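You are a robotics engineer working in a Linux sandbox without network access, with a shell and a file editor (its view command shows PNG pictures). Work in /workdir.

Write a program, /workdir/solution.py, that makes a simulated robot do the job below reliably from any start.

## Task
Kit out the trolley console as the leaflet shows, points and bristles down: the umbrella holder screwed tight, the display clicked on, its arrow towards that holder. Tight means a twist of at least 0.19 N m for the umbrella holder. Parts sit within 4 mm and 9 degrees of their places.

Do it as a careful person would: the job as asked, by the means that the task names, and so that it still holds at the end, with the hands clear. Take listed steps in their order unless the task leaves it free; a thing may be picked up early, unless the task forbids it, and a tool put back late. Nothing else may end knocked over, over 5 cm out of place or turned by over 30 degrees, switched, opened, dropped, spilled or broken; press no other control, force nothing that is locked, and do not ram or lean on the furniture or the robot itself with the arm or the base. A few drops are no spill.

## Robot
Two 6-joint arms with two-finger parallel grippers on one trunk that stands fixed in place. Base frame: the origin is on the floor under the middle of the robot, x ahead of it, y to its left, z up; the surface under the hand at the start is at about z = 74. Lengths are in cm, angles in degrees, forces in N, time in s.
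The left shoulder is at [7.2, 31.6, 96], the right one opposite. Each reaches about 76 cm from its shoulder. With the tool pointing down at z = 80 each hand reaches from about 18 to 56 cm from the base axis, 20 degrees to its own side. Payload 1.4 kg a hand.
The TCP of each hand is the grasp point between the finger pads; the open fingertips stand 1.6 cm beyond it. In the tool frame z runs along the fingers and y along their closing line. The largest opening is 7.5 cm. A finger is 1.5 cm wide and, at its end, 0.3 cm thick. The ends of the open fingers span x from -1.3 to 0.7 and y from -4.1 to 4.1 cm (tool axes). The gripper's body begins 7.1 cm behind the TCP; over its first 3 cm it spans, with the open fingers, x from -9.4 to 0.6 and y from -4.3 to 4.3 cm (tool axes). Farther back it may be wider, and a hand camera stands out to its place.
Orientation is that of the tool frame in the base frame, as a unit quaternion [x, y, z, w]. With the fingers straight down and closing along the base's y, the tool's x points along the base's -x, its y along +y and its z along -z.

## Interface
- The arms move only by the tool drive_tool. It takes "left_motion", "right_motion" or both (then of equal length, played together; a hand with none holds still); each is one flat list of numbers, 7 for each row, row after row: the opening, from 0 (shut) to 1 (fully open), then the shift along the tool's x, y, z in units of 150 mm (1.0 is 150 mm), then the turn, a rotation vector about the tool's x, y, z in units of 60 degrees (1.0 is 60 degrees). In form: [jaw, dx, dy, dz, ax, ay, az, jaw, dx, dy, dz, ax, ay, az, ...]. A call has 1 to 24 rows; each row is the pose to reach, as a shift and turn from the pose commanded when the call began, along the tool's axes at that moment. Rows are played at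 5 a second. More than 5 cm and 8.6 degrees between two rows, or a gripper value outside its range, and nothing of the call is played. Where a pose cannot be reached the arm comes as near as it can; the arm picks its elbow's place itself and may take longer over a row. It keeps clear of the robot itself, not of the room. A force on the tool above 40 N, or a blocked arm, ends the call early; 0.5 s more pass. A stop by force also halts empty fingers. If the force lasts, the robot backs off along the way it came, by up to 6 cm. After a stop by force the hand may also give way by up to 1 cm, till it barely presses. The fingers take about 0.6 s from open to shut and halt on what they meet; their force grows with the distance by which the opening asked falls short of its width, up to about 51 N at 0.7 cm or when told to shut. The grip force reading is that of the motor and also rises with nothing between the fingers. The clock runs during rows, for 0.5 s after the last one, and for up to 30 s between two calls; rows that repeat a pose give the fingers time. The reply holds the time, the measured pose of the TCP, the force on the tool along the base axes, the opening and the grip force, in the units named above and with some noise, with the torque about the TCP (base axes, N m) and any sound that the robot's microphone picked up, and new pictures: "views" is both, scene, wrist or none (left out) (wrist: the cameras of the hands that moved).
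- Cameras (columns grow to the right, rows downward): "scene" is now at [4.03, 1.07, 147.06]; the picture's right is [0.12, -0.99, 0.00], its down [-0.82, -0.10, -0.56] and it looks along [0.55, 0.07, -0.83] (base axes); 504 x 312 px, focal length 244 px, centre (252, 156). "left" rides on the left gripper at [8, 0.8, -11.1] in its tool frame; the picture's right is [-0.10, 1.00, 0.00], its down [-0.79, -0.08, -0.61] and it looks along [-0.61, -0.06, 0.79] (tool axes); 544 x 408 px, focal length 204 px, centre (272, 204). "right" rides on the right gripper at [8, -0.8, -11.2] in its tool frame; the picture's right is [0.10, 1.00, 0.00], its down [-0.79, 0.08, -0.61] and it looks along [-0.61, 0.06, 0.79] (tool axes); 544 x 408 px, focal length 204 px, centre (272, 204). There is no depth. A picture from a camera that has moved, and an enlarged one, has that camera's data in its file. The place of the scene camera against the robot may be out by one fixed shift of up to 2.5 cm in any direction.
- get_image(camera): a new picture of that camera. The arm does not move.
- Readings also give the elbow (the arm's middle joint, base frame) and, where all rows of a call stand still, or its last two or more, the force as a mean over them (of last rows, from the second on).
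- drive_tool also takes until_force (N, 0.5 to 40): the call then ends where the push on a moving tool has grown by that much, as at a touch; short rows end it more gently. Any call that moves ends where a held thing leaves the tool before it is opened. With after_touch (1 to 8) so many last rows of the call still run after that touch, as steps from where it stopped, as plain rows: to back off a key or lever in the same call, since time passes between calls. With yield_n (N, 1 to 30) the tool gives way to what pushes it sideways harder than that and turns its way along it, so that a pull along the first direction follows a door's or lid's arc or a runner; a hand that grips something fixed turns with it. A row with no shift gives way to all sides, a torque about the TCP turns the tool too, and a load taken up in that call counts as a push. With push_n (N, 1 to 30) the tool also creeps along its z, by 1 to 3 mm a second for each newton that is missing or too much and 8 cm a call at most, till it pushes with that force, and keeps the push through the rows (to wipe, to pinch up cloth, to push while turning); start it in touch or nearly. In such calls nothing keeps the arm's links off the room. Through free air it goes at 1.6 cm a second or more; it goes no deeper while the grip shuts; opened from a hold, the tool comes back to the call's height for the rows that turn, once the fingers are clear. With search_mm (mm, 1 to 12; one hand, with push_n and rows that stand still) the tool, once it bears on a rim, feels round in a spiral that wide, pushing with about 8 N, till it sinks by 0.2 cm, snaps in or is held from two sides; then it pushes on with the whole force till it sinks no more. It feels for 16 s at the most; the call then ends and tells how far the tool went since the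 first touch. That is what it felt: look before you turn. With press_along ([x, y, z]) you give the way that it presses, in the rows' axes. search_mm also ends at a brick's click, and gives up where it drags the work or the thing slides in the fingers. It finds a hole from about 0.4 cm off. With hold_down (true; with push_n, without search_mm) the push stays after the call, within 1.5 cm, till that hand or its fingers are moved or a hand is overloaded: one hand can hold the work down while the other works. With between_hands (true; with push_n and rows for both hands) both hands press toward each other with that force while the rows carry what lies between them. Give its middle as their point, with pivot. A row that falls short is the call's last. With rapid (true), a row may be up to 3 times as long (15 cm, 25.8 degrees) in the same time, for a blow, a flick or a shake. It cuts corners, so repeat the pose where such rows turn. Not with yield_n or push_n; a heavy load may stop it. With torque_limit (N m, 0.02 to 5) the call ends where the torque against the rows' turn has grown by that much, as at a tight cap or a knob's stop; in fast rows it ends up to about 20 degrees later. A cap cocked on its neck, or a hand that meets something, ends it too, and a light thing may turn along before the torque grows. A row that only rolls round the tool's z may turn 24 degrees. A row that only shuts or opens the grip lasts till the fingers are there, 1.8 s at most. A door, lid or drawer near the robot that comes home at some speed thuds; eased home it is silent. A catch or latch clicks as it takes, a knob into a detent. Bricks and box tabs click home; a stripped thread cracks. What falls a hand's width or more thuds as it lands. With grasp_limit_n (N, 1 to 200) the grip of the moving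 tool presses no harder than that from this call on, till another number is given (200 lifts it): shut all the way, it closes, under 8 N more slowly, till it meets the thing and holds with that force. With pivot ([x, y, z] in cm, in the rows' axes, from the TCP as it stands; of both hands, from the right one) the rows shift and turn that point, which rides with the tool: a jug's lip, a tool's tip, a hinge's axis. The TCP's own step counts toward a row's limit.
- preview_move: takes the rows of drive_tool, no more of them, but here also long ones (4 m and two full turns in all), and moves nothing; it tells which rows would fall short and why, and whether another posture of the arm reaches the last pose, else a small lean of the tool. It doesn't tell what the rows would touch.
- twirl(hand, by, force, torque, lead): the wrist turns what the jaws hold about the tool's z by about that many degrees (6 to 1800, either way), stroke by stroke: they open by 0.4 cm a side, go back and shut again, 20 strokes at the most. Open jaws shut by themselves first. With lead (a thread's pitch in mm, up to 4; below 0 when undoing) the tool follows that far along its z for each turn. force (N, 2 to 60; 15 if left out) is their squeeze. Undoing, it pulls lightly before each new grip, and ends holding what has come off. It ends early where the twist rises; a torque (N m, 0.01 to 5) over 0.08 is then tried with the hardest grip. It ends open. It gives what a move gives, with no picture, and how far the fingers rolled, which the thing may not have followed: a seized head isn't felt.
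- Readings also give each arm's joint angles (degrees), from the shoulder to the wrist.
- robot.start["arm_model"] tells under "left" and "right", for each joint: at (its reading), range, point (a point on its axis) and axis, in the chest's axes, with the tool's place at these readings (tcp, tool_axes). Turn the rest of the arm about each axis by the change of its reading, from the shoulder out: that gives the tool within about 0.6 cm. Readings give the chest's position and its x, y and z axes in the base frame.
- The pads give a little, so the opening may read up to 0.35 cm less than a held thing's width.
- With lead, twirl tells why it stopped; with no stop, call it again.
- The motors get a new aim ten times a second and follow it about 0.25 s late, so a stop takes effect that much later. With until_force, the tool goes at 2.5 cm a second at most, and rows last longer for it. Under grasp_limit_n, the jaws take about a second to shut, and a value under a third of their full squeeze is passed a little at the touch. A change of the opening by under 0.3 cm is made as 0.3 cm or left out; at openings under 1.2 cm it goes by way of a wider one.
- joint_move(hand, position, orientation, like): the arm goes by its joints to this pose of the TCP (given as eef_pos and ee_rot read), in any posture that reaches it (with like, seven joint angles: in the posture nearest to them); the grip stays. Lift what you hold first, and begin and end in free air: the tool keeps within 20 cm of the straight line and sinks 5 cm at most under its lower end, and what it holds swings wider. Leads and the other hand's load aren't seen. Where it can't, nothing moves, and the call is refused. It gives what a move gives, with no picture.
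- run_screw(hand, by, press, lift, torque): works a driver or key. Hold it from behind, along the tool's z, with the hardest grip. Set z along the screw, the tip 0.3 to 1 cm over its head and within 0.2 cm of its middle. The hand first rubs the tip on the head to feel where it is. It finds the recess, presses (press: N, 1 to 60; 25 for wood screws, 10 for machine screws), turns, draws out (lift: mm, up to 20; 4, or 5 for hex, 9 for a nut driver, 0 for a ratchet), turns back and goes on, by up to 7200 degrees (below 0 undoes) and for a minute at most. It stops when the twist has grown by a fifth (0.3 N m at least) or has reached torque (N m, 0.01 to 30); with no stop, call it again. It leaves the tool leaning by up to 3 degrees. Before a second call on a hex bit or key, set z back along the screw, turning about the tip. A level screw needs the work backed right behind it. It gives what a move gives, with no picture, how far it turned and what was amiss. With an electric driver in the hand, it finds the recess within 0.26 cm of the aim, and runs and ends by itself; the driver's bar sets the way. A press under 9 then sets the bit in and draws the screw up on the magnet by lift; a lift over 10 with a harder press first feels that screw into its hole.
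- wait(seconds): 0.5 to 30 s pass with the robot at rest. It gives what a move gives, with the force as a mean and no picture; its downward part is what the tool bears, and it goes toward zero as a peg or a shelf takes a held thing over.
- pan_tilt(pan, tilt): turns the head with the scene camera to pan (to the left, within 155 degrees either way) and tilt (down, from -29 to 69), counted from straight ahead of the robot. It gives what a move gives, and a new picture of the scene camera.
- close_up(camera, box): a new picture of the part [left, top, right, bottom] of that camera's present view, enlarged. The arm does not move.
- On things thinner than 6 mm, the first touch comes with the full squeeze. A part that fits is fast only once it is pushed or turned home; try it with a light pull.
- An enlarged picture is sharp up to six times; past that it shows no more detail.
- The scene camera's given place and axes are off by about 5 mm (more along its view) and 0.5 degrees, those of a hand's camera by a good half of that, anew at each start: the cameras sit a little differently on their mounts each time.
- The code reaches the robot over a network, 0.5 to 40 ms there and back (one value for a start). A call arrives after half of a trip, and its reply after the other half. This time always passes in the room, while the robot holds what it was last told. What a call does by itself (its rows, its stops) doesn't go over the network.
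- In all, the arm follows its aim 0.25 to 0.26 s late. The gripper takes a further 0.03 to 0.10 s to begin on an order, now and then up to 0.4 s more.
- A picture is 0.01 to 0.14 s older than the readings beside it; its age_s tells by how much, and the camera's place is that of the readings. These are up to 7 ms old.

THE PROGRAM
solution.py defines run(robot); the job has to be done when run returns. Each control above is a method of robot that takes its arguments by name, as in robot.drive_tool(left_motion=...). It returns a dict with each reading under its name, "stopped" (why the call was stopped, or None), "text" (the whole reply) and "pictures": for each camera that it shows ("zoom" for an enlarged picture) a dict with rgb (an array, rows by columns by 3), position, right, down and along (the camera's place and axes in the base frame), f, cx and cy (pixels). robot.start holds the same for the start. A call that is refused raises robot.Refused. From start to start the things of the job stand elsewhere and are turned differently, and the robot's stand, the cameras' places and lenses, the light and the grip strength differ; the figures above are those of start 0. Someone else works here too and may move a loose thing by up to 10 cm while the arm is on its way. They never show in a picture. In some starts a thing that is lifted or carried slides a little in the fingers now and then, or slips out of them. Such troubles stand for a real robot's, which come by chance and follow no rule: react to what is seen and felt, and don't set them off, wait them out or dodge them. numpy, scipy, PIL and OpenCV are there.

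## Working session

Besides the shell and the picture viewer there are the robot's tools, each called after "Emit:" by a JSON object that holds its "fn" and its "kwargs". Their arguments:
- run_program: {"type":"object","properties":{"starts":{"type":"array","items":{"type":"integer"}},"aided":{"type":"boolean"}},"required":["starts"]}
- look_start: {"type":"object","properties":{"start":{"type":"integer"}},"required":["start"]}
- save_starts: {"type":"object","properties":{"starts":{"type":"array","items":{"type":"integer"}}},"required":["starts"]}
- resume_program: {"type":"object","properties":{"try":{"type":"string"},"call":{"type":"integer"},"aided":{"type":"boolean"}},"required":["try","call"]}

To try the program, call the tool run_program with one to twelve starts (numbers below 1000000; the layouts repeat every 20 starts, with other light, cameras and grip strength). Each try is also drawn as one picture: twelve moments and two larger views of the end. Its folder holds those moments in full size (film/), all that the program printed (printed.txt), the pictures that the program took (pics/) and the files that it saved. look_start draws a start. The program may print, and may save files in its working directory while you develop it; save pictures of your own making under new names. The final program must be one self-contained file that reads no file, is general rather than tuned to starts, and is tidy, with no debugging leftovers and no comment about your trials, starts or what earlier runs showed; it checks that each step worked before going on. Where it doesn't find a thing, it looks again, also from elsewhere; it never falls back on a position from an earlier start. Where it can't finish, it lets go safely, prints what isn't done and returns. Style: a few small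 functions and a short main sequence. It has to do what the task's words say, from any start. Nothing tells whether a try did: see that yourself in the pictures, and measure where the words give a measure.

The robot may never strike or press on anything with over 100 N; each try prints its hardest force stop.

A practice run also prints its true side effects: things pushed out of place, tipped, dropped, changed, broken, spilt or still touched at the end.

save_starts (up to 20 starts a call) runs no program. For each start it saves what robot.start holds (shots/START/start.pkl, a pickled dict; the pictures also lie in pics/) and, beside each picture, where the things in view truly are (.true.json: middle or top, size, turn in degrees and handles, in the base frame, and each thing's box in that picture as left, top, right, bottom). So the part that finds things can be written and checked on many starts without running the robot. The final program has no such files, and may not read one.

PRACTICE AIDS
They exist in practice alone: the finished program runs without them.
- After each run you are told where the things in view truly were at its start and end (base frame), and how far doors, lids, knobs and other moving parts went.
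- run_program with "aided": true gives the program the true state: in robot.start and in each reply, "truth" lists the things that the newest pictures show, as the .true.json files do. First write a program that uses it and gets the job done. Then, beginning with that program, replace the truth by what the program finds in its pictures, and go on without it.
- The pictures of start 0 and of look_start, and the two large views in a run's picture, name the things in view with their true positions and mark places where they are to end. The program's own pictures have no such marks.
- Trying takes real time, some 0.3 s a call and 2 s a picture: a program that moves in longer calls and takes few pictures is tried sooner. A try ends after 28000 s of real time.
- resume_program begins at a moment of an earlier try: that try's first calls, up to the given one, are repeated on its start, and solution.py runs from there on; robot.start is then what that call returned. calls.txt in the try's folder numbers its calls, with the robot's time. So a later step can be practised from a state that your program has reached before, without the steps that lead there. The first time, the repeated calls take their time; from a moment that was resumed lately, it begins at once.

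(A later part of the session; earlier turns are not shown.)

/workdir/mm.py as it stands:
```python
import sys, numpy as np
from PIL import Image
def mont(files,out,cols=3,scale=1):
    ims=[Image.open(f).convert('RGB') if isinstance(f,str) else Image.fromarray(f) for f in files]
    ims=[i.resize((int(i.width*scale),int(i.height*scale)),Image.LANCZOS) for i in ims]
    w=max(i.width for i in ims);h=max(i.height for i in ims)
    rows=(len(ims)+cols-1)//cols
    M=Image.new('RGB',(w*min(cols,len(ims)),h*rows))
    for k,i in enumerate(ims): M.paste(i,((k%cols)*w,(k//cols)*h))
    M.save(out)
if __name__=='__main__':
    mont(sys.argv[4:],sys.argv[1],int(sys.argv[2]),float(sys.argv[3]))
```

Emit:
{"fn": "run_program", "kwargs": {"starts": [20,21,23,25,26,31,32,35], "aided": true}}

```text
start 20: the program ran to its end; ended at 2116 s after 2107 calls; force stops 0; side effects: tc tee5 on the floor; picture: runs/019_start20/film.png
truly, at the start (base frame, cm): trolley console middle [54.5, 10.0, 76.4], turned -90.0 degrees; match ball middle [55.8, 34.0, 78.0], turned -166.0 degrees; match ball middle [52.8, 46.1, 78.0], turned -116.0 degrees; match ball middle [54.3, 40.0, 78.0], turned -66.0 degrees; long tee middle [36.4, 42.4, 77.9], turned -76.0 degrees; long tee middle [38.5, 33.9, 77.9], turned -76.0 degrees; long tee middle [39.5, 29.6, 77.9], turned -76.0 degrees; long tee middle [41.8, 39.2, 77.9], turned -76.0 degrees; short tee middle [37.4, 38.2, 77.1], turned -76.0 degrees; short tee middle [40.8, 43.5, 77.1], turned -76.0 degrees; score pencil middle [42.8, 35.0, 78.9], turned -76.0 degrees; marker pen middle [43.9, 30.7, 79.2], turned -76.0 degrees; marker chip middle [48.7, 34.1, 76.4], turned -76.0 degrees; marker chip middle [46.6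, 42.9, 76.4], turned -76.0 degrees; pitch fork middle [39.9, -20.0, 78.2], turned -62.0 degrees; groove cleaner middle [42.2, -24.5, 78.9], turned -62.0 degrees
truly, at the end (base frame, cm): trolley console middle [35.0, 2.6, 76.4], turned -89.0 degrees; match ball middle [29.7, 12.7, 78.1], turned 133.0 degrees; match ball middle [35.0, 12.8, 78.1], turned -54.0 degrees; match ball middle [40.3, 12.8, 78.1], turned -26.0 degrees; long tee middle [28.3, 5.3, 78.3], turned 58.0 degrees; long tee middle [28.4, 2.5, 78.3], turned 45.0 degrees; long tee middle [28.4, -0.3, 78.3], turned -45.0 degrees; long tee middle [28.3, 8.1, 78.3], turned 45.0 degrees; short tee middle [29.8, -8.1, 78.0], turned -144.0 degrees; score pencil middle [36.1, 8.3, 79.3], turned 60.0 degrees; marker pen middle [39.9, 8.2, 79.6], turned -45.0 degrees; marker chip middle [32.0, 6.5, 78.0], turned -91.0 degrees; marker chip middle [33.6, 0.9, 78.5], turned -81.0 degrees; pitch fork middle [40.2, -20.7, 78.2], turned -62.0 degrees; groove cleaner middle [32.3, -4.6, 79.4], turned 35.0 degrees; laser finder middle [37.2, 1.6, 79.9], turned -89.0 degrees

start 21: the program ran to its end; ended at 1085 s after 851 calls; force stops 0; side effects: none; picture: runs/019_start21/film.png
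truly, at the start (base frame, cm): trolley console middle [59.0, 1.9, 76.4], turned -156.0 degrees; match ball middle [61.3, 26.7, 78.0], turned 177.0 degrees; match ball middle [61.9, 39.1, 78.0], turned -133.0 degrees; match ball middle [61.6, 32.9, 78.0], turned -83.0 degrees; long tee middle [45.1, 40.2, 77.9], turned -93.0 degrees; long tee middle [44.7, 31.4, 77.9], turned -93.0 degrees; long tee middle [44.5, 27.0, 77.9], turned -93.0 degrees; long tee middle [49.4, 35.6, 77.9], turned -93.0 degrees; short tee middle [44.9, 35.8, 77.1], turned -93.0 degrees; short tee middle [49.6, 40.0, 77.1], turned -93.0 degrees; score pencil middle [49.2, 31.3, 78.9], turned -93.0 degrees; marker pen middle [49.0, 26.8, 79.2], turned -93.0 degrees; marker chip middle [54.6, 28.7, 76.4], turned -93.0 degrees; marker chip middle [55.0, 37.7, 76.4], turned -93.0 degrees; pitch fork middle [45.6, -22.3, 78.2], turned -88.0 degrees; groove cleaner middle [45.7, -27.3, 78.9], turned -88.0 degrees
truly, at the end (base frame, cm): trolley console middle [41.9, -1.2, 76.4], turned -90.0 degrees; match ball middle [36.7, 9.1, 78.1], turned 180.0 degrees; match ball middle [42.0, 9.0, 78.1], turned -100.0 degrees; match ball middle [47.2, 9.1, 78.1], turned -79.0 degrees; long tee middle [35.3, 1.6, 78.3], turned 45.0 degrees; long tee middle [35.3, -1.3, 78.3], turned 60.0 degrees; long tee middle [35.3, -4.0, 78.3], turned -90.0 degrees; long tee middle [35.4, 4.4, 78.3], turned 60.0 degrees; short tee middle [35.3, -9.7, 79.8], turned -165.0 degrees; short tee middle [35.3, -6.9, 78.3], turned -179.0 degrees; score pencil middle [43.1, 4.3, 79.3], turned 60.0 degrees; marker pen middle [46.9, 4.3, 79.6], turned -46.0 degrees; marker chip middle [38.9, 2.7, 78.0], turned -90.0 degrees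; marker chip middle [38.9, -3.3, 78.0], turned -90.0 degrees; pitch fork middle [35.9, -12.4, 78.6], turned 88.0 degrees; groove cleaner middle [39.1, -8.4, 79.4], turned 33.0 degrees

start 23: the program ran to its end; ended at 1097 s after 871 calls; force stops 0; side effects: none; picture: runs/019_start23/film.png
truly, at the start (base frame, cm): trolley console middle [64.1, -7.3, 76.4], turned -162.0 degrees; match ball middle [61.0, 12.2, 78.0], turned 172.0 degrees; match ball middle [62.7, 24.5, 78.0], turned -138.0 degrees; match ball middle [61.9, 18.3, 78.0], turned -88.0 degrees; long tee middle [46.1, 27.1, 77.9], turned -98.0 degrees; long tee middle [44.9, 18.4, 77.9], turned -98.0 degrees; long tee middle [44.3, 14.0, 77.9], turned -98.0 degrees; long tee middle [49.9, 22.1, 77.9], turned -98.0 degrees; short tee middle [45.5, 22.7, 77.1], turned -98.0 degrees; short tee middle [50.5, 26.5, 77.1], turned -98.0 degrees; score pencil middle [49.3, 17.9, 78.9], turned -98.0 degrees; marker pen middle [48.8, 13.4, 79.2], turned -98.0 degrees; marker chip middle [54.5, 14.8, 76.4], turned -98.0 degrees; marker chip middle [55.7, 23.7, 76.4], turned -98.0 degrees; pitch fork middle [47.4, -31.9, 78.2], turned -81.0 degrees; groove cleaner middle [48.1, -36.9, 78.9], turned -81.0 degrees
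truly, at the end (base frame, cm): trolley console middle [49.0, -6.2, 76.4], turned -96.0 degrees; match ball middle [44.8, 4.4, 78.1], turned 165.0 degrees; match ball middle [50.1, 3.8, 78.1], turned -114.0 degrees; match ball middle [55.5, 3.5, 78.1], turned -33.0 degrees; long tee middle [42.8, -2.9, 78.3], turned -96.0 degrees; long tee middle [42.5, -5.7, 78.3], turned -96.0 degrees; long tee middle [42.2, -8.4, 78.3], turned -96.0 degrees; long tee middle [43.1, -0.1, 78.3], turned 39.0 degrees; short tee middle [41.7, -14.1, 79.5], turned -20.0 degrees; short tee middle [41.9, -11.2, 79.6], turned -20.0 degrees; score pencil middle [50.9, -0.9, 79.3], turned -15.0 degrees; marker pen middle [54.6, -1.3, 79.6], turned -36.0 degrees; marker chip middle [46.5, -2.3, 78.0], turned -96.0 degrees; marker chip middle [45.9, -8.0, 78.0], turned -96.0 degrees; pitch fork middle [37.7, -26.2, 78.2], turned -96.0 degrees; groove cleaner middle [45.5, -13.1, 79.4], turned 94.0 degrees

start 25: the program ran to its end; ended at 1581 s after 1506 calls; force stops 0; side effects: tc tee2 on the floor; tc tee5 is still touched; picture: runs/019_start25/film.png
truly, at the start (base frame, cm): trolley console middle [52.0, -3.8, 76.4], turned -5.0 degrees; match ball middle [62.9, 12.9, 78.0], turned 173.0 degrees; match ball middle [64.3, 25.2, 78.0], turned -137.0 degrees; match ball middle [63.6, 19.1, 78.0], turned -87.0 degrees; long tee middle [47.7, 27.6, 77.9], turned -97.0 degrees; long tee middle [46.6, 18.9, 77.9], turned -97.0 degrees; long tee middle [46.1, 14.5, 77.9], turned -97.0 degrees; long tee middle [51.6, 22.7, 77.9], turned -97.0 degrees; short tee middle [47.2, 23.3, 77.1], turned -97.0 degrees; short tee middle [52.2, 27.1, 77.1], turned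 -97.0 degrees; score pencil middle [51.0, 18.5, 78.9], turned -97.0 degrees; marker pen middle [50.6, 14.0, 79.2], turned -97.0 degrees; marker chip middle [57.4, 24.4, 76.4], turned -97.0 degrees; pitch fork middle [38.5, -21.8, 78.2], turned -103.0 degrees; groove cleaner middle [37.3, -26.6, 78.9], turned -103.0 degrees; laser finder middle [49.4, -25.7, 81.5], turned -103.0 degrees
truly, at the end (base frame, cm): trolley console middle [39.0, -2.1, 76.4], turned -96.0 degrees; match ball middle [34.7, 8.7, 78.1], turned -179.0 degrees; match ball middle [40.0, 8.0, 78.1], turned -122.0 degrees; match ball middle [45.4, 7.4, 78.1], turned 180.0 degrees; long tee middle [32.8, 1.2, 78.3], turned -21.0 degrees; long tee middle [32.5, -1.5, 78.3], turned -37.0 degrees; long tee middle [33.0, -9.5, 0.4], turned -105.0 degrees; long tee middle [33.1, 4.1, 78.3], turned -6.0 degrees; short tee middle [47.1, 23.3, 77.1], turned -97.0 degrees; score pencil middle [40.7, 3.2, 79.3], turned 54.0 degrees; marker pen middle [44.6, 2.8, 79.6], turned -52.0 degrees; marker chip middle [36.4, 2.0, 78.0], turned -97.0 degrees; marker chip middle [35.9, -4.1, 78.0], turned 83.0 degrees; pitch fork middle [31.9, -12.7, 78.6], turned -97.0 degrees; groove cleaner middle [35.5, -9.0, 79.4], turned 10.0 degrees; laser finder middle [41.1, -3.4, 79.9], turned -97.0 degrees

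start 26: the program ran to its end; ended at 1242 s after 974 calls; force stops 0; side effects: none; picture: runs/019_start26/film.png
truly, at the start (base frame, cm): trolley console middle [64.2, -3.8, 76.4], turned 95.0 degrees; match ball middle [53.9, 19.6, 78.0], turned 147.0 degrees; match ball middle [60.6, 30.0, 78.0], turned -163.0 degrees; match ball middle [57.2, 24.8, 78.0], turned -113.0 degrees; long tee middle [46.7, 39.5, 77.9], turned -123.0 degrees; long tee middle [42.0, 32.1, 77.9], turned -123.0 degrees; long tee middle [39.6, 28.4, 77.9], turned -123.0 degrees; short tee middle [50.5, 37.0, 77.1], turned -123.0 degrees; score pencil middle [45.7, 29.8, 78.9], turned -123.0 degrees; marker pen middle [43.3, 25.9, 79.2], turned -123.0 degrees; marker chip middle [49.1, 24.8, 76.4], turned -123.0 degrees; marker chip middle [54.0, 32.3, 76.4], turned -123.0 degrees; pitch fork middle [56.2, -24.5, 78.2], turned -108.0 degrees; groove cleaner middle [54.6, -29.2, 78.9], turned -108.0 degrees; laser finder middle [66.8, -29.2, 81.5], turned -108.0 degrees; score card middle [71.2, -38.7, 79.9], turned -108.0 degrees
truly, at the end (base frame, cm): trolley console middle [42.1, -2.9, 76.4], turned -87.0 degrees; match ball middle [36.4, 7.1, 78.1], turned -117.0 degrees; match ball middle [41.8, 7.3, 78.1], turned -128.0 degrees; match ball middle [47.2, 7.6, 78.1], turned 135.0 degrees; long tee middle [35.3, -0.6, 78.3], turned 31.0 degrees; long tee middle [35.5, -3.3, 78.3], turned 16.0 degrees; long tee middle [35.6, -6.0, 78.3], turned -102.0 degrees; long tee middle [35.3, 2.2, 78.3], turned 31.0 degrees; short tee middle [35.9, -11.7, 79.6], turned -162.0 degrees; short tee middle [35.8, -8.8, 79.7], turned -175.0 degrees; score pencil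 middle [43.2, 2.7, 79.2], turned 32.0 degrees; marker pen middle [46.9, 2.8, 79.6], turned -58.0 degrees; marker chip middle [38.9, 0.9, 78.0], turned 92.0 degrees; marker chip middle [39.2, -5.1, 78.0], turned 93.0 degrees; pitch fork middle [36.5, -14.4, 78.6], turned -87.0 degrees; groove cleaner middle [39.7, -10.2, 79.4], turned 48.0 degrees

start 31: the program ran to its end; ended at 1830 s after 1745 calls; force stops 0; side effects: tc tee4 on the floor; picture: runs/019_start31/film.png
truly, at the start (base frame, cm): trolley console middle [54.4, 10.5, 76.4], turned 52.0 degrees; match ball middle [60.9, 34.0, 78.0], turned -175.0 degrees; match ball middle [59.7, 46.4, 78.0], turned -125.0 degrees; match ball middle [60.3, 40.2, 78.0], turned -75.0 degrees; long tee middle [43.0, 45.2, 77.9], turned -85.0 degrees; long tee middle [43.8, 36.5, 77.9], turned -85.0 degrees; long tee middle [44.2, 32.1, 77.9], turned -85.0 degrees; long tee middle [47.8, 41.3, 77.9], turned -85.0 degrees; short tee middle [43.4, 40.8, 77.1], turned -85.0 degrees; short tee middle [47.4, 45.6, 77.1], turned -85.0 degrees; score pencil middle [48.2, 37.0, 78.9], turned -85.0 degrees; marker pen middle [48.7, 32.5, 79.2], turned -85.0 degrees; marker chip middle [53.9, 35.2, 76.4], turned -85.0 degrees; marker chip middle [53.1, 44.1, 76.4], turned -85.0 degrees; pitch fork middle [54.9, -16.2, 78.2], turned -86.0 degrees; groove cleaner middle [55.2, -21.2, 78.9], turned -86.0 degrees
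truly, at the end (base frame, cm): trolley console middle [45.8, 1.4, 76.4], turned -108.0 degrees; match ball middle [44.0, 12.8, 78.1], turned -139.0 degrees; match ball middle [49.0, 11.1, 78.1], turned -151.0 degrees; match ball middle [54.2, 9.4, 78.1], turned -98.0 degrees; long tee middle [40.5, 6.0, 78.3], turned 27.0 degrees; long tee middle [39.5, 3.4, 78.3], turned -107.0 degrees; long tee middle [38.6, 0.8, 78.3], turned -92.0 degrees; long tee middle [41.3, 8.7, 78.3], turned -18.0 degrees; score pencil middle [48.7, 6.2, 79.3], turned 42.0 degrees; marker pen middle [52.3, 5.0, 79.6], turned -64.0 degrees; marker chip middle [44.1, 5.8, 78.0], turned 71.0 degrees; marker chip middle [42.3, 0.4, 78.0], turned -109.0 degrees; pitch fork middle [36.5, -7.3, 78.6], turned -108.0 degrees; groove cleaner middle [40.9, -4.6, 79.4], turned 23.0 degrees; laser finder middle [47.5, -0.3, 79.9], turned -108.0 degrees; score card middle [52.2, -2.2, 80.3], turned -108.0 degrees

start 32: the program ran to its end; ended at 2016 s after 2115 calls; force stops 0; side effects: none; picture: runs/019_start32/film.png
truly, at the start (base frame, cm): trolley console middle [52.1, -15.9, 76.4], turned -150.0 degrees; match ball middle [63.8, 15.6, 78.0], turned -152.0 degrees; match ball middle [57.9, 26.5, 78.0], turned -102.0 degrees; match ball middle [60.8, 21.1, 78.0], turned -52.0 degrees; long tee middle [42.9, 18.9, 77.9], turned -62.0 degrees; long tee middle [47.1, 11.1, 77.9], turned -62.0 degrees; long tee middle [49.2, 7.3, 77.9], turned -62.0 degrees; long tee middle [49.0, 17.2, 77.9], turned -62.0 degrees; short tee middle [45.0, 15.0, 77.1], turned -62.0 degrees; short tee middle [46.9, 21.0, 77.1], turned -62.0 degrees; score pencil middle [51.0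, 13.3, 78.9], turned -62.0 degrees; marker pen middle [53.2, 9.4, 79.2], turned -62.0 degrees; marker chip middle [57.0, 13.9, 76.4], turned -62.0 degrees; marker chip middle [52.7, 21.9, 76.4], turned -62.0 degrees; pitch fork middle [49.3, -37.9, 78.2], turned -86.0 degrees; groove cleaner middle [49.6, -42.9, 78.9], turned -86.0 degrees
truly, at the end (base frame, cm): trolley console middle [40.0, -7.4, 77.3], turned -118.0 degrees; match ball middle [39.9, 3.9, 79.8], turned 167.0 degrees; match ball middle [44.6, 1.4, 79.9], turned -74.0 degrees; match ball middle [49.4, -1.2, 80.0], turned -93.0 degrees; long tee middle [42.9, 19.0, 77.9], turned -51.0 degrees; long tee middle [47.0, 11.1, 77.9], turned -62.0 degrees; long tee middle [49.1, 7.2, 77.9], turned -62.0 degrees; long tee middle [48.9, 17.1, 77.9], turned -62.0 degrees; short tee middle [45.2, 14.0, 76.8], turned -6.0 degrees; short tee middle [46.8, 21.0, 77.1], turned -62.0 degrees; score pencil middle [70.4, -4.0, 74.4], turned 8.0 degrees; marker pen middle [69.5, 2.4, 74.7], turned -145.0 degrees; marker chip middle [58.3, -8.7, 74.2], turned 151.0 degrees; marker chip middle [31.2, -7.4, 78.1], turned -111.0 degrees; pitch fork middle [49.7, -38.1, 78.2], turned -88.0 degrees; groove cleaner middle [34.0, -12.5, 79.5], turned 35.0 degrees

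start 35: the program ran to its end; ended at 569 s after 415 calls; force stops 0; side effects: none; picture: runs/019_start35/film.png
truly, at the start (base frame, cm): trolley console middle [65.5, -4.0, 76.4], turned -20.0 degrees; match ball middle [63.9, 21.5, 78.0], turned -176.0 degrees; match ball middle [63.1, 33.9, 78.0], turned -126.0 degrees; match ball middle [63.5, 27.7, 78.0], turned -76.0 degrees; long tee middle [46.3, 33.2, 77.9], turned -86.0 degrees; long tee middle [46.9, 24.4, 77.9], turned -86.0 degrees; long tee middle [47.1, 20.0, 77.9], turned -86.0 degrees; long tee middle [51.0, 29.1, 77.9], turned -86.0 degrees; short tee middle [46.6, 28.8, 77.1], turned -86.0 degrees; short tee middle [50.8, 33.5, 77.1], turned -86.0 degrees; score pencil middle [51.3, 24.8, 78.9], turned -86.0 degrees; marker pen middle [51.6, 20.3, 79.2], turned -86.0 degrees; marker chip middle [56.4, 31.8, 76.4], turned -86.0 degrees; pitch fork middle [53.1, -26.0, 78.2], turned -89.0 degrees; groove cleaner middle [53.1, -31.0, 78.9], turned -89.0 degrees; laser finder middle [64.6, -27.2, 81.5], turned -89.0 degrees
truly, at the end (base frame, cm): trolley console middle [51.3, -0.6, 76.4], turned -107.0 degrees; match ball middle [49.1, 10.8, 78.1], turned -175.0 degrees; match ball middle [54.1, 9.3, 78.1], turned -128.0 degrees; match ball middle [59.4, 7.8, 78.1], turned -114.0 degrees; long tee middle [46.3, 33.2, 77.9], turned -86.0 degrees; long tee middle [46.9, 24.4, 77.9], turned -86.0 degrees; long tee middle [47.1, 20.0, 77.9], turned -86.0 degrees; long tee middle [51.1, 29.1, 77.9], turned -86.0 degrees; short tee middle [46.6, 28.8, 77.1], turned -86.0 degrees; short tee middle [50.8, 33.5, 77.1], turned -86.0 degrees; score pencil middle [51.3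, 24.8, 78.9], turned -86.0 degrees; marker pen middle [51.6, 20.3, 79.2], turned -86.0 degrees; marker chip middle [57.0, 22.9, 76.4], turned -86.0 degrees; marker chip middle [56.4, 31.8, 76.4], turned -86.0 degrees; pitch fork middle [41.6, -18.6, 78.2], turned -103.0 degrees; groove cleaner middle [40.5, -23.5, 78.9], turned -102.0 degrees
```

```bash
cd /workdir; cat > sm <<'E'
#!/bin/bash
# sm RUN: troubles per start
for d in /workdir/runs/$1_*; do echo "## $(basename $d)"; awk '/^=====/{p=$2" "$3" "$4} /^ *\[[0-9]+\]/{n=$1} /Trouble|FAILED|TRUTH|VERDICT|^real|Error|resync|SLID|done/||(/TEXT/&&!/torque grew|snap/){print substr(p,1,14), n, substr($0,1,'${W:-130}')}' $d/printed.txt | sed 's/  */ /g' | head -${N:-16}; done
E
chmod +x sm; ./sm 019
```

```text
## 019_start20
orange ball ca [49] SLID 0.69
blue chip call [166] SLID 0.81
blue chip call [193] Trouble: the blue chip does not go in
blue chip call [220] Trouble: the blue chip does not go in
blue chip call [247] Trouble: the blue chip does not go in
blue chip call [274] Trouble: the blue chip does not go in
blue chip call [274] FAILED blue chip
red chip call [280] SLID 0.73
red chip call [307] Trouble: the red chip does not go in
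red chip call [307] TRUTH marker chip [33.5, 0.9, 78.6] -82.00 31
red chip call [334] Trouble: the red chip does not go in
red chip call [334] TRUTH marker chip [33.6, 0.9, 78.6] -82.00 31
red chip call [361] Trouble: the red chip does not go in
red chip call [361] TRUTH marker chip [33.6, 0.9, 78.5] -82.00 31
pitch fork cal [414] Trouble: the pitch fork is not where it was
pitch fork cal [414] TRUTH marker chip [33.6, 0.9, 78.5] -82.00 31
## 019_start21
umbrella holde [16] SLID 0.69
tight call 142 [28] resync [0.9 1.13]
score card cal [102] TEXT 352 stopped in row 2 (right hand): the force on the tool changed by as much as was asked; the commanded pose now lies on t
marker pen cal [132] TEXT 440 stopped in row 3 (left hand): the force on the tool changed by as much as was asked; the commanded pose now lies on th
score pencil c [139] SLID 0.76
blue chip call [151] SLID 0.86
blue chip call [158] TEXT 505 stopped in row 2 (left hand): the force on the tool changed by as much as was asked; the commanded pose now lies on th
groove cleaner [178] SLID 0.67
groove cleaner [183] TEXT 565 stopped in row 5 (right hand): the force on the tool changed by as much as was asked; the commanded pose now lies on t
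short tee 1 [203] SLID 0.69
short tee 1 [206] SLID 0.74
short tee 1 [210] TEXT 635 stopped in row 2 (left hand): the force on the tool changed by as much as was asked; the commanded pose now lies on th
long tee 3 [269] SLID 0.74
long tee 4 [283] SLID 0.59
long tee 4 [290] VERDICT <umbrella holder 9.7 0> <display 4.6 0> 1 1 2 <score card 7.2 0> <laser finder 4.3 0> 0 1 <blue chip 0.1 90> <red chip 0.1
long tee 4 [290] real 1179.47 cpu 74.47 pics 300
## 019_start23
tight call 171 [33] resync [1.45 1.96]
score card cal [94] Trouble: the gear block is not to be seen
score card cal [94] TRUTH pitch fork [37.7, -26.2, 78.2] -96.00 3
score card cal [94] TRUTH groove cleaner [37.0, -31.1, 78.9] -91.00 0
score card cal [94] TRUTH laser finder [49.1, -28.8, 81.5] -96.00 0
score card cal [94] TRUTH score card [54.8, -37.1, 79.9] -96.00 3
score card cal [94] Trouble: the gear block is not to be seen
score card cal [94] TRUTH pitch fork [37.7, -26.2, 78.2] -96.00 3
score card cal [94] TRUTH groove cleaner [37.0, -31.1, 78.9] -91.00 0
score card cal [94] TRUTH laser finder [49.1, -28.8, 81.5] -96.00 0
score card cal [94] TRUTH score card [54.8, -37.1, 79.9] -96.00 3
score card cal [94] Trouble: the gear block is not to be seen
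score card cal [94] TRUTH pitch fork [37.7, -26.2, 78.2] -96.00 3
score card cal [94] TRUTH groove cleaner [37.0, -31.1, 78.9] -91.00 0
score card cal [94] TRUTH laser finder [49.1, -28.8, 81.5] -96.00 0
score card cal [94] TRUTH score card [54.8, -37.1, 79.9] -96.00 3
## 019_start25
orange ball ca [48] SLID 0.42
orange ball ca [51] SLID 0.30
white ball cal [73] SLID 0.53
score pencil c [139] SLID 0.82
score pencil c [144] SLID 0.76
blue chip call [151] SLID 0.84
blue chip call [154] SLID 0.73
groove cleaner [192] SLID 0.76
groove cleaner [199] TEXT 592 stopped in row 5 (right hand): the force on the tool changed by as much as was asked; the commanded pose now lies on t
pitch fork cal [211] TEXT 619 stopped in row 5 (right hand): the force on the tool changed by as much as was asked; the commanded pose now lies on t
short tee 1 [220] SLID 0.41
short tee 1 [223] Trouble: the short tee 1 is not in the fingers
short tee 1 [226] SLID 0.06
short tee 1 [226] Trouble: the short tee 1 is not in the fingers
short tee 1 [229] Trouble: the short tee 1 is not in the fingers
short tee 1 [232] Trouble: the short tee 1 is not in the fingers
## 019_start26
tight call 208 [32] resync [0.88 1.31]
score card cal [97] TEXT 390 stopped in row 2 (right hand): the force on the tool changed by as much as was asked; the commanded pose now lies on t
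score pencil c [132] SLID 0.58
blue chip call [144] SLID 0.82
red chip call [156] SLID 0.76
groove cleaner [168] SLID 0.61
groove cleaner [171] SLID 0.68
groove cleaner [173] TEXT 598 stopped in row 4 (right hand): the force on the tool changed by as much as was asked; the commanded pose now lies on t
short tee 1 [199] TEXT 664 stopped in row 3 (left hand): the force on the tool changed by as much as was asked; the commanded pose now lies on th
short tee 2 [233] Trouble: the short tee 2 does not go in
short tee 2 [256] TEXT 845 stopped in row 3 (left hand): the force on the tool changed by as much as was asked; the commanded pose now lies on th
long tee 3 [288] SLID 0.29
long tee 3 [291] SLID 0.57
long tee 4 [307] VERDICT <umbrella holder 9.7 0> <display 4.6 0> 2 2 2 <score card 7.2 0> <laser finder 4.3 0> 1 2 <blue chip 0.1 90> <red chip 0.1
long tee 4 [307] real 1398.41 cpu 85.50 pics 328
## 019_start31
 [11] Trouble: things are not where they were
 [11] TRUTH trolley console [42.7, 9.1, 76.4] -91.00 0
tight call 285 [46] resync [1.06 1.51]
display call 2 [57] SLID 0.58
score card cal [106] SLID 0.62
score card cal [127] TEXT 519 stopped in row 2 (right hand): the force on the tool changed by as much as was asked; the commanded pose now lies on t
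laser finder c [138] SLID 0.59
laser finder c [140] TEXT 548 stopped in row 5 (right hand): the force on the tool changed by as much as was asked; the commanded pose now lies on t
marker pen cal [169] TEXT 643 stopped in row 3 (left hand): the force on the tool changed by as much as was asked; the commanded pose now lies on th
score pencil c [176] SLID 0.80
score pencil c [179] SLID 0.75
score pencil c [181] TEXT 671 stopped in row 5 (left hand): the force on the tool changed by as much as was asked; the commanded pose now lies on th
blue chip call [188] SLID 0.77
groove cleaner [212] SLID 0.61
groove cleaner [217] TEXT 760 stopped in row 5 (right hand): the force on the tool changed by as much as was asked; the commanded pose now lies on t
pitch fork cal [229] SLID 0.55
## 019_start32
tight call 140 [29] resync [0.96 1.11]
score card cal [84] resync [0.89 2.3 ]
score card cal [90] SLID 0.54
score card cal [90] resync [1. 2.11]
score card cal [111] TEXT 363 stopped in row 2 (right hand): the force on the tool changed by as much as was asked; the commanded pose now lies on t
marker pen cal [161] Trouble: the marker pen does not go in
marker pen cal [188] Trouble: the marker pen does not go in
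marker pen cal [215] Trouble: the marker pen does not go in
marker pen cal [242] Trouble: the marker pen does not go in
marker pen cal [242] FAILED marker pen
score pencil c [275] Trouble: the score pencil does not go in
score pencil c [275] TRUTH marker pen [69.0, 2.0, 74.7] -144.00 89
score pencil c [302] Trouble: the score pencil does not go in
score pencil c [302] TRUTH marker pen [69.0, 2.0, 74.7] -144.00 89
score pencil c [329] Trouble: the score pencil does not go in
score pencil c [329] TRUTH marker pen [69.0, 2.0, 74.7] -144.00 89
## 019_start35
yellow ball ca [85] SLID 0.45
score card cal [109] Trouble: the score card is out of reach
score card cal [109] ValueError: zero-size array to reduction operation maximum which has no identity
score card cal [109] real 658.84 cpu 39.99 pics 122
```

```bash
cd /workdir && cat > pt <<'E'
#!/bin/bash
# pt START "part name" [run]: log of one part
./lg $1 "$3" | awk -v p="$2" '/^=====/&&!/tight|on clip/{on=index($0,p)} on' | grep -v -E "${X:-route|\] look}" | cut -c1-${W:-130} | head -${N:-30}
E
chmod +x pt; ./pt 21 "short tee"; N=16 ./pt 21 "long tee 1" | tail -9
```

```text
===== short tee 1 call 599 clock 807.20
short tee 1 heading 90 lean 8 merit 45.94
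 [199] waiting short tee 1 .87 22 [-. . -. -.24 -.19 .]
 reach [-.1 -.19 .06 .22 -.16 .34] [-.6 .7 1.4]
 reach [-.1 -.2 .06 .19 -.18 .36] [.7 .7 .7]
gripped .97 56.90
 [203] short tee 1 .76 61 [.03 -.08 -.07 -.99 -.35 .05]
 SLID .69
lifted .97 [. .3 -.7] [.08 -.14 -.17]
 refind console .77 [40.54 -2.6] -89.95
hover 26.87 [-54.66 63.31 47.11 61.69 3.26 22.26]
 [206] short tee 1 .80 81 [.01 -.06 -.07 -1. .4 .06]
 SLID .74
 [208] short tee 1 .84 80 [.01 -.01 .01 -.32 .1 .04]
 step 0 [.18 .01 .35 .32 .13 -.3] .10 [2.9 -4.3 .5]
 step 0 [.15 .05 .14 .32 .12 -.21] .24 [1.8 -4.1 -.4]
 step 0 [.06 -.03 -.18 .25 .22 -.29] .27 [3.8 -4.6 1.8]
 step 0 [.07 . -.33 .41 .19 -.29] .47 [4.3 -4.9 4.1]
 [210] short tee 1 .83 79 [-.01 -.01 .01 -.16 .03 .03]
 step 1 [.05 .05 .61 .36 .06 -.23] .36 [4.7 -6.3 -.9]
 step 1 [.1 -.07 .1 .1 .03 -.33] .20 [2.5 -3.2 .5]
 step 1 [.11 -.04 -.14 .19 .09 -.33] .31 [1.6 -2.8 .8]
 step 1 [.08 .02 -.4 .22 .25 -.31] .40 [2.7 -3.4 3.5]
 TEXT 635 stopped in row 2 (left hand): the force on the tool changed by as much as was asked; the commanded pose now lies on the 
 down [.03 -.04 2.3 .22 .24 -.22] [-7.6 8.6 -1.8] stopped in row 2 (left hand): the force on the tool changed by as much as was as
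 [212] seated short tee 1 .40 54 [.01 . -.1 .52 .33 -.02]
===== short tee 2 call 639 clock 853.30
short tee 2 heading 75 lean 8 merit 46.43
 [214] waiting short tee 2 .93 22 [-.01 . -. -.03 -.04 -.]
 reach [-.04 -.03 .08 .44 -.1 .25] [-1.6 1.4 2.]
 refind console .77 [40.54 -2.6] -89.94
hover 30.85 [-51.5 47.41 73.5 51.63 5.05 40.1]
 [248] long tee 1 .78 97 [.01 -.02 -.03 -.73 .57 .14]
 [250] long tee 1 .79 101 [-.01 -.01 -.02 -.18 .16 .06]
 step 0 [.02 -.16 .18 -. .12 -.] -.07 [2.6 -3.7 .4]
 step 0 [.08 -.06 -.07 .23 -.12 .02] .03 [.4 -.8 1.5]
 step 0 [-.03 -.09 -.49 .06 .04 .17] -.04 [1.7 -1.5 -.1]
 step 0 [.07 -.04 -.76 .23 -.13 .1] .04 [.1 -.1 .4]
 down [.05 -.05 .21 .23 -.13 .1] [.2 -.4 .3] False
```

```bash
cd /workdir && d=runs/019_start21; python3 mm.py pics/b.png 2 0.6 $d/f0203_0.jpg $d/f0210_0.jpg $d/f0210_1.jpg $d/f0212_0.jpg
```

```text
(no output)
```

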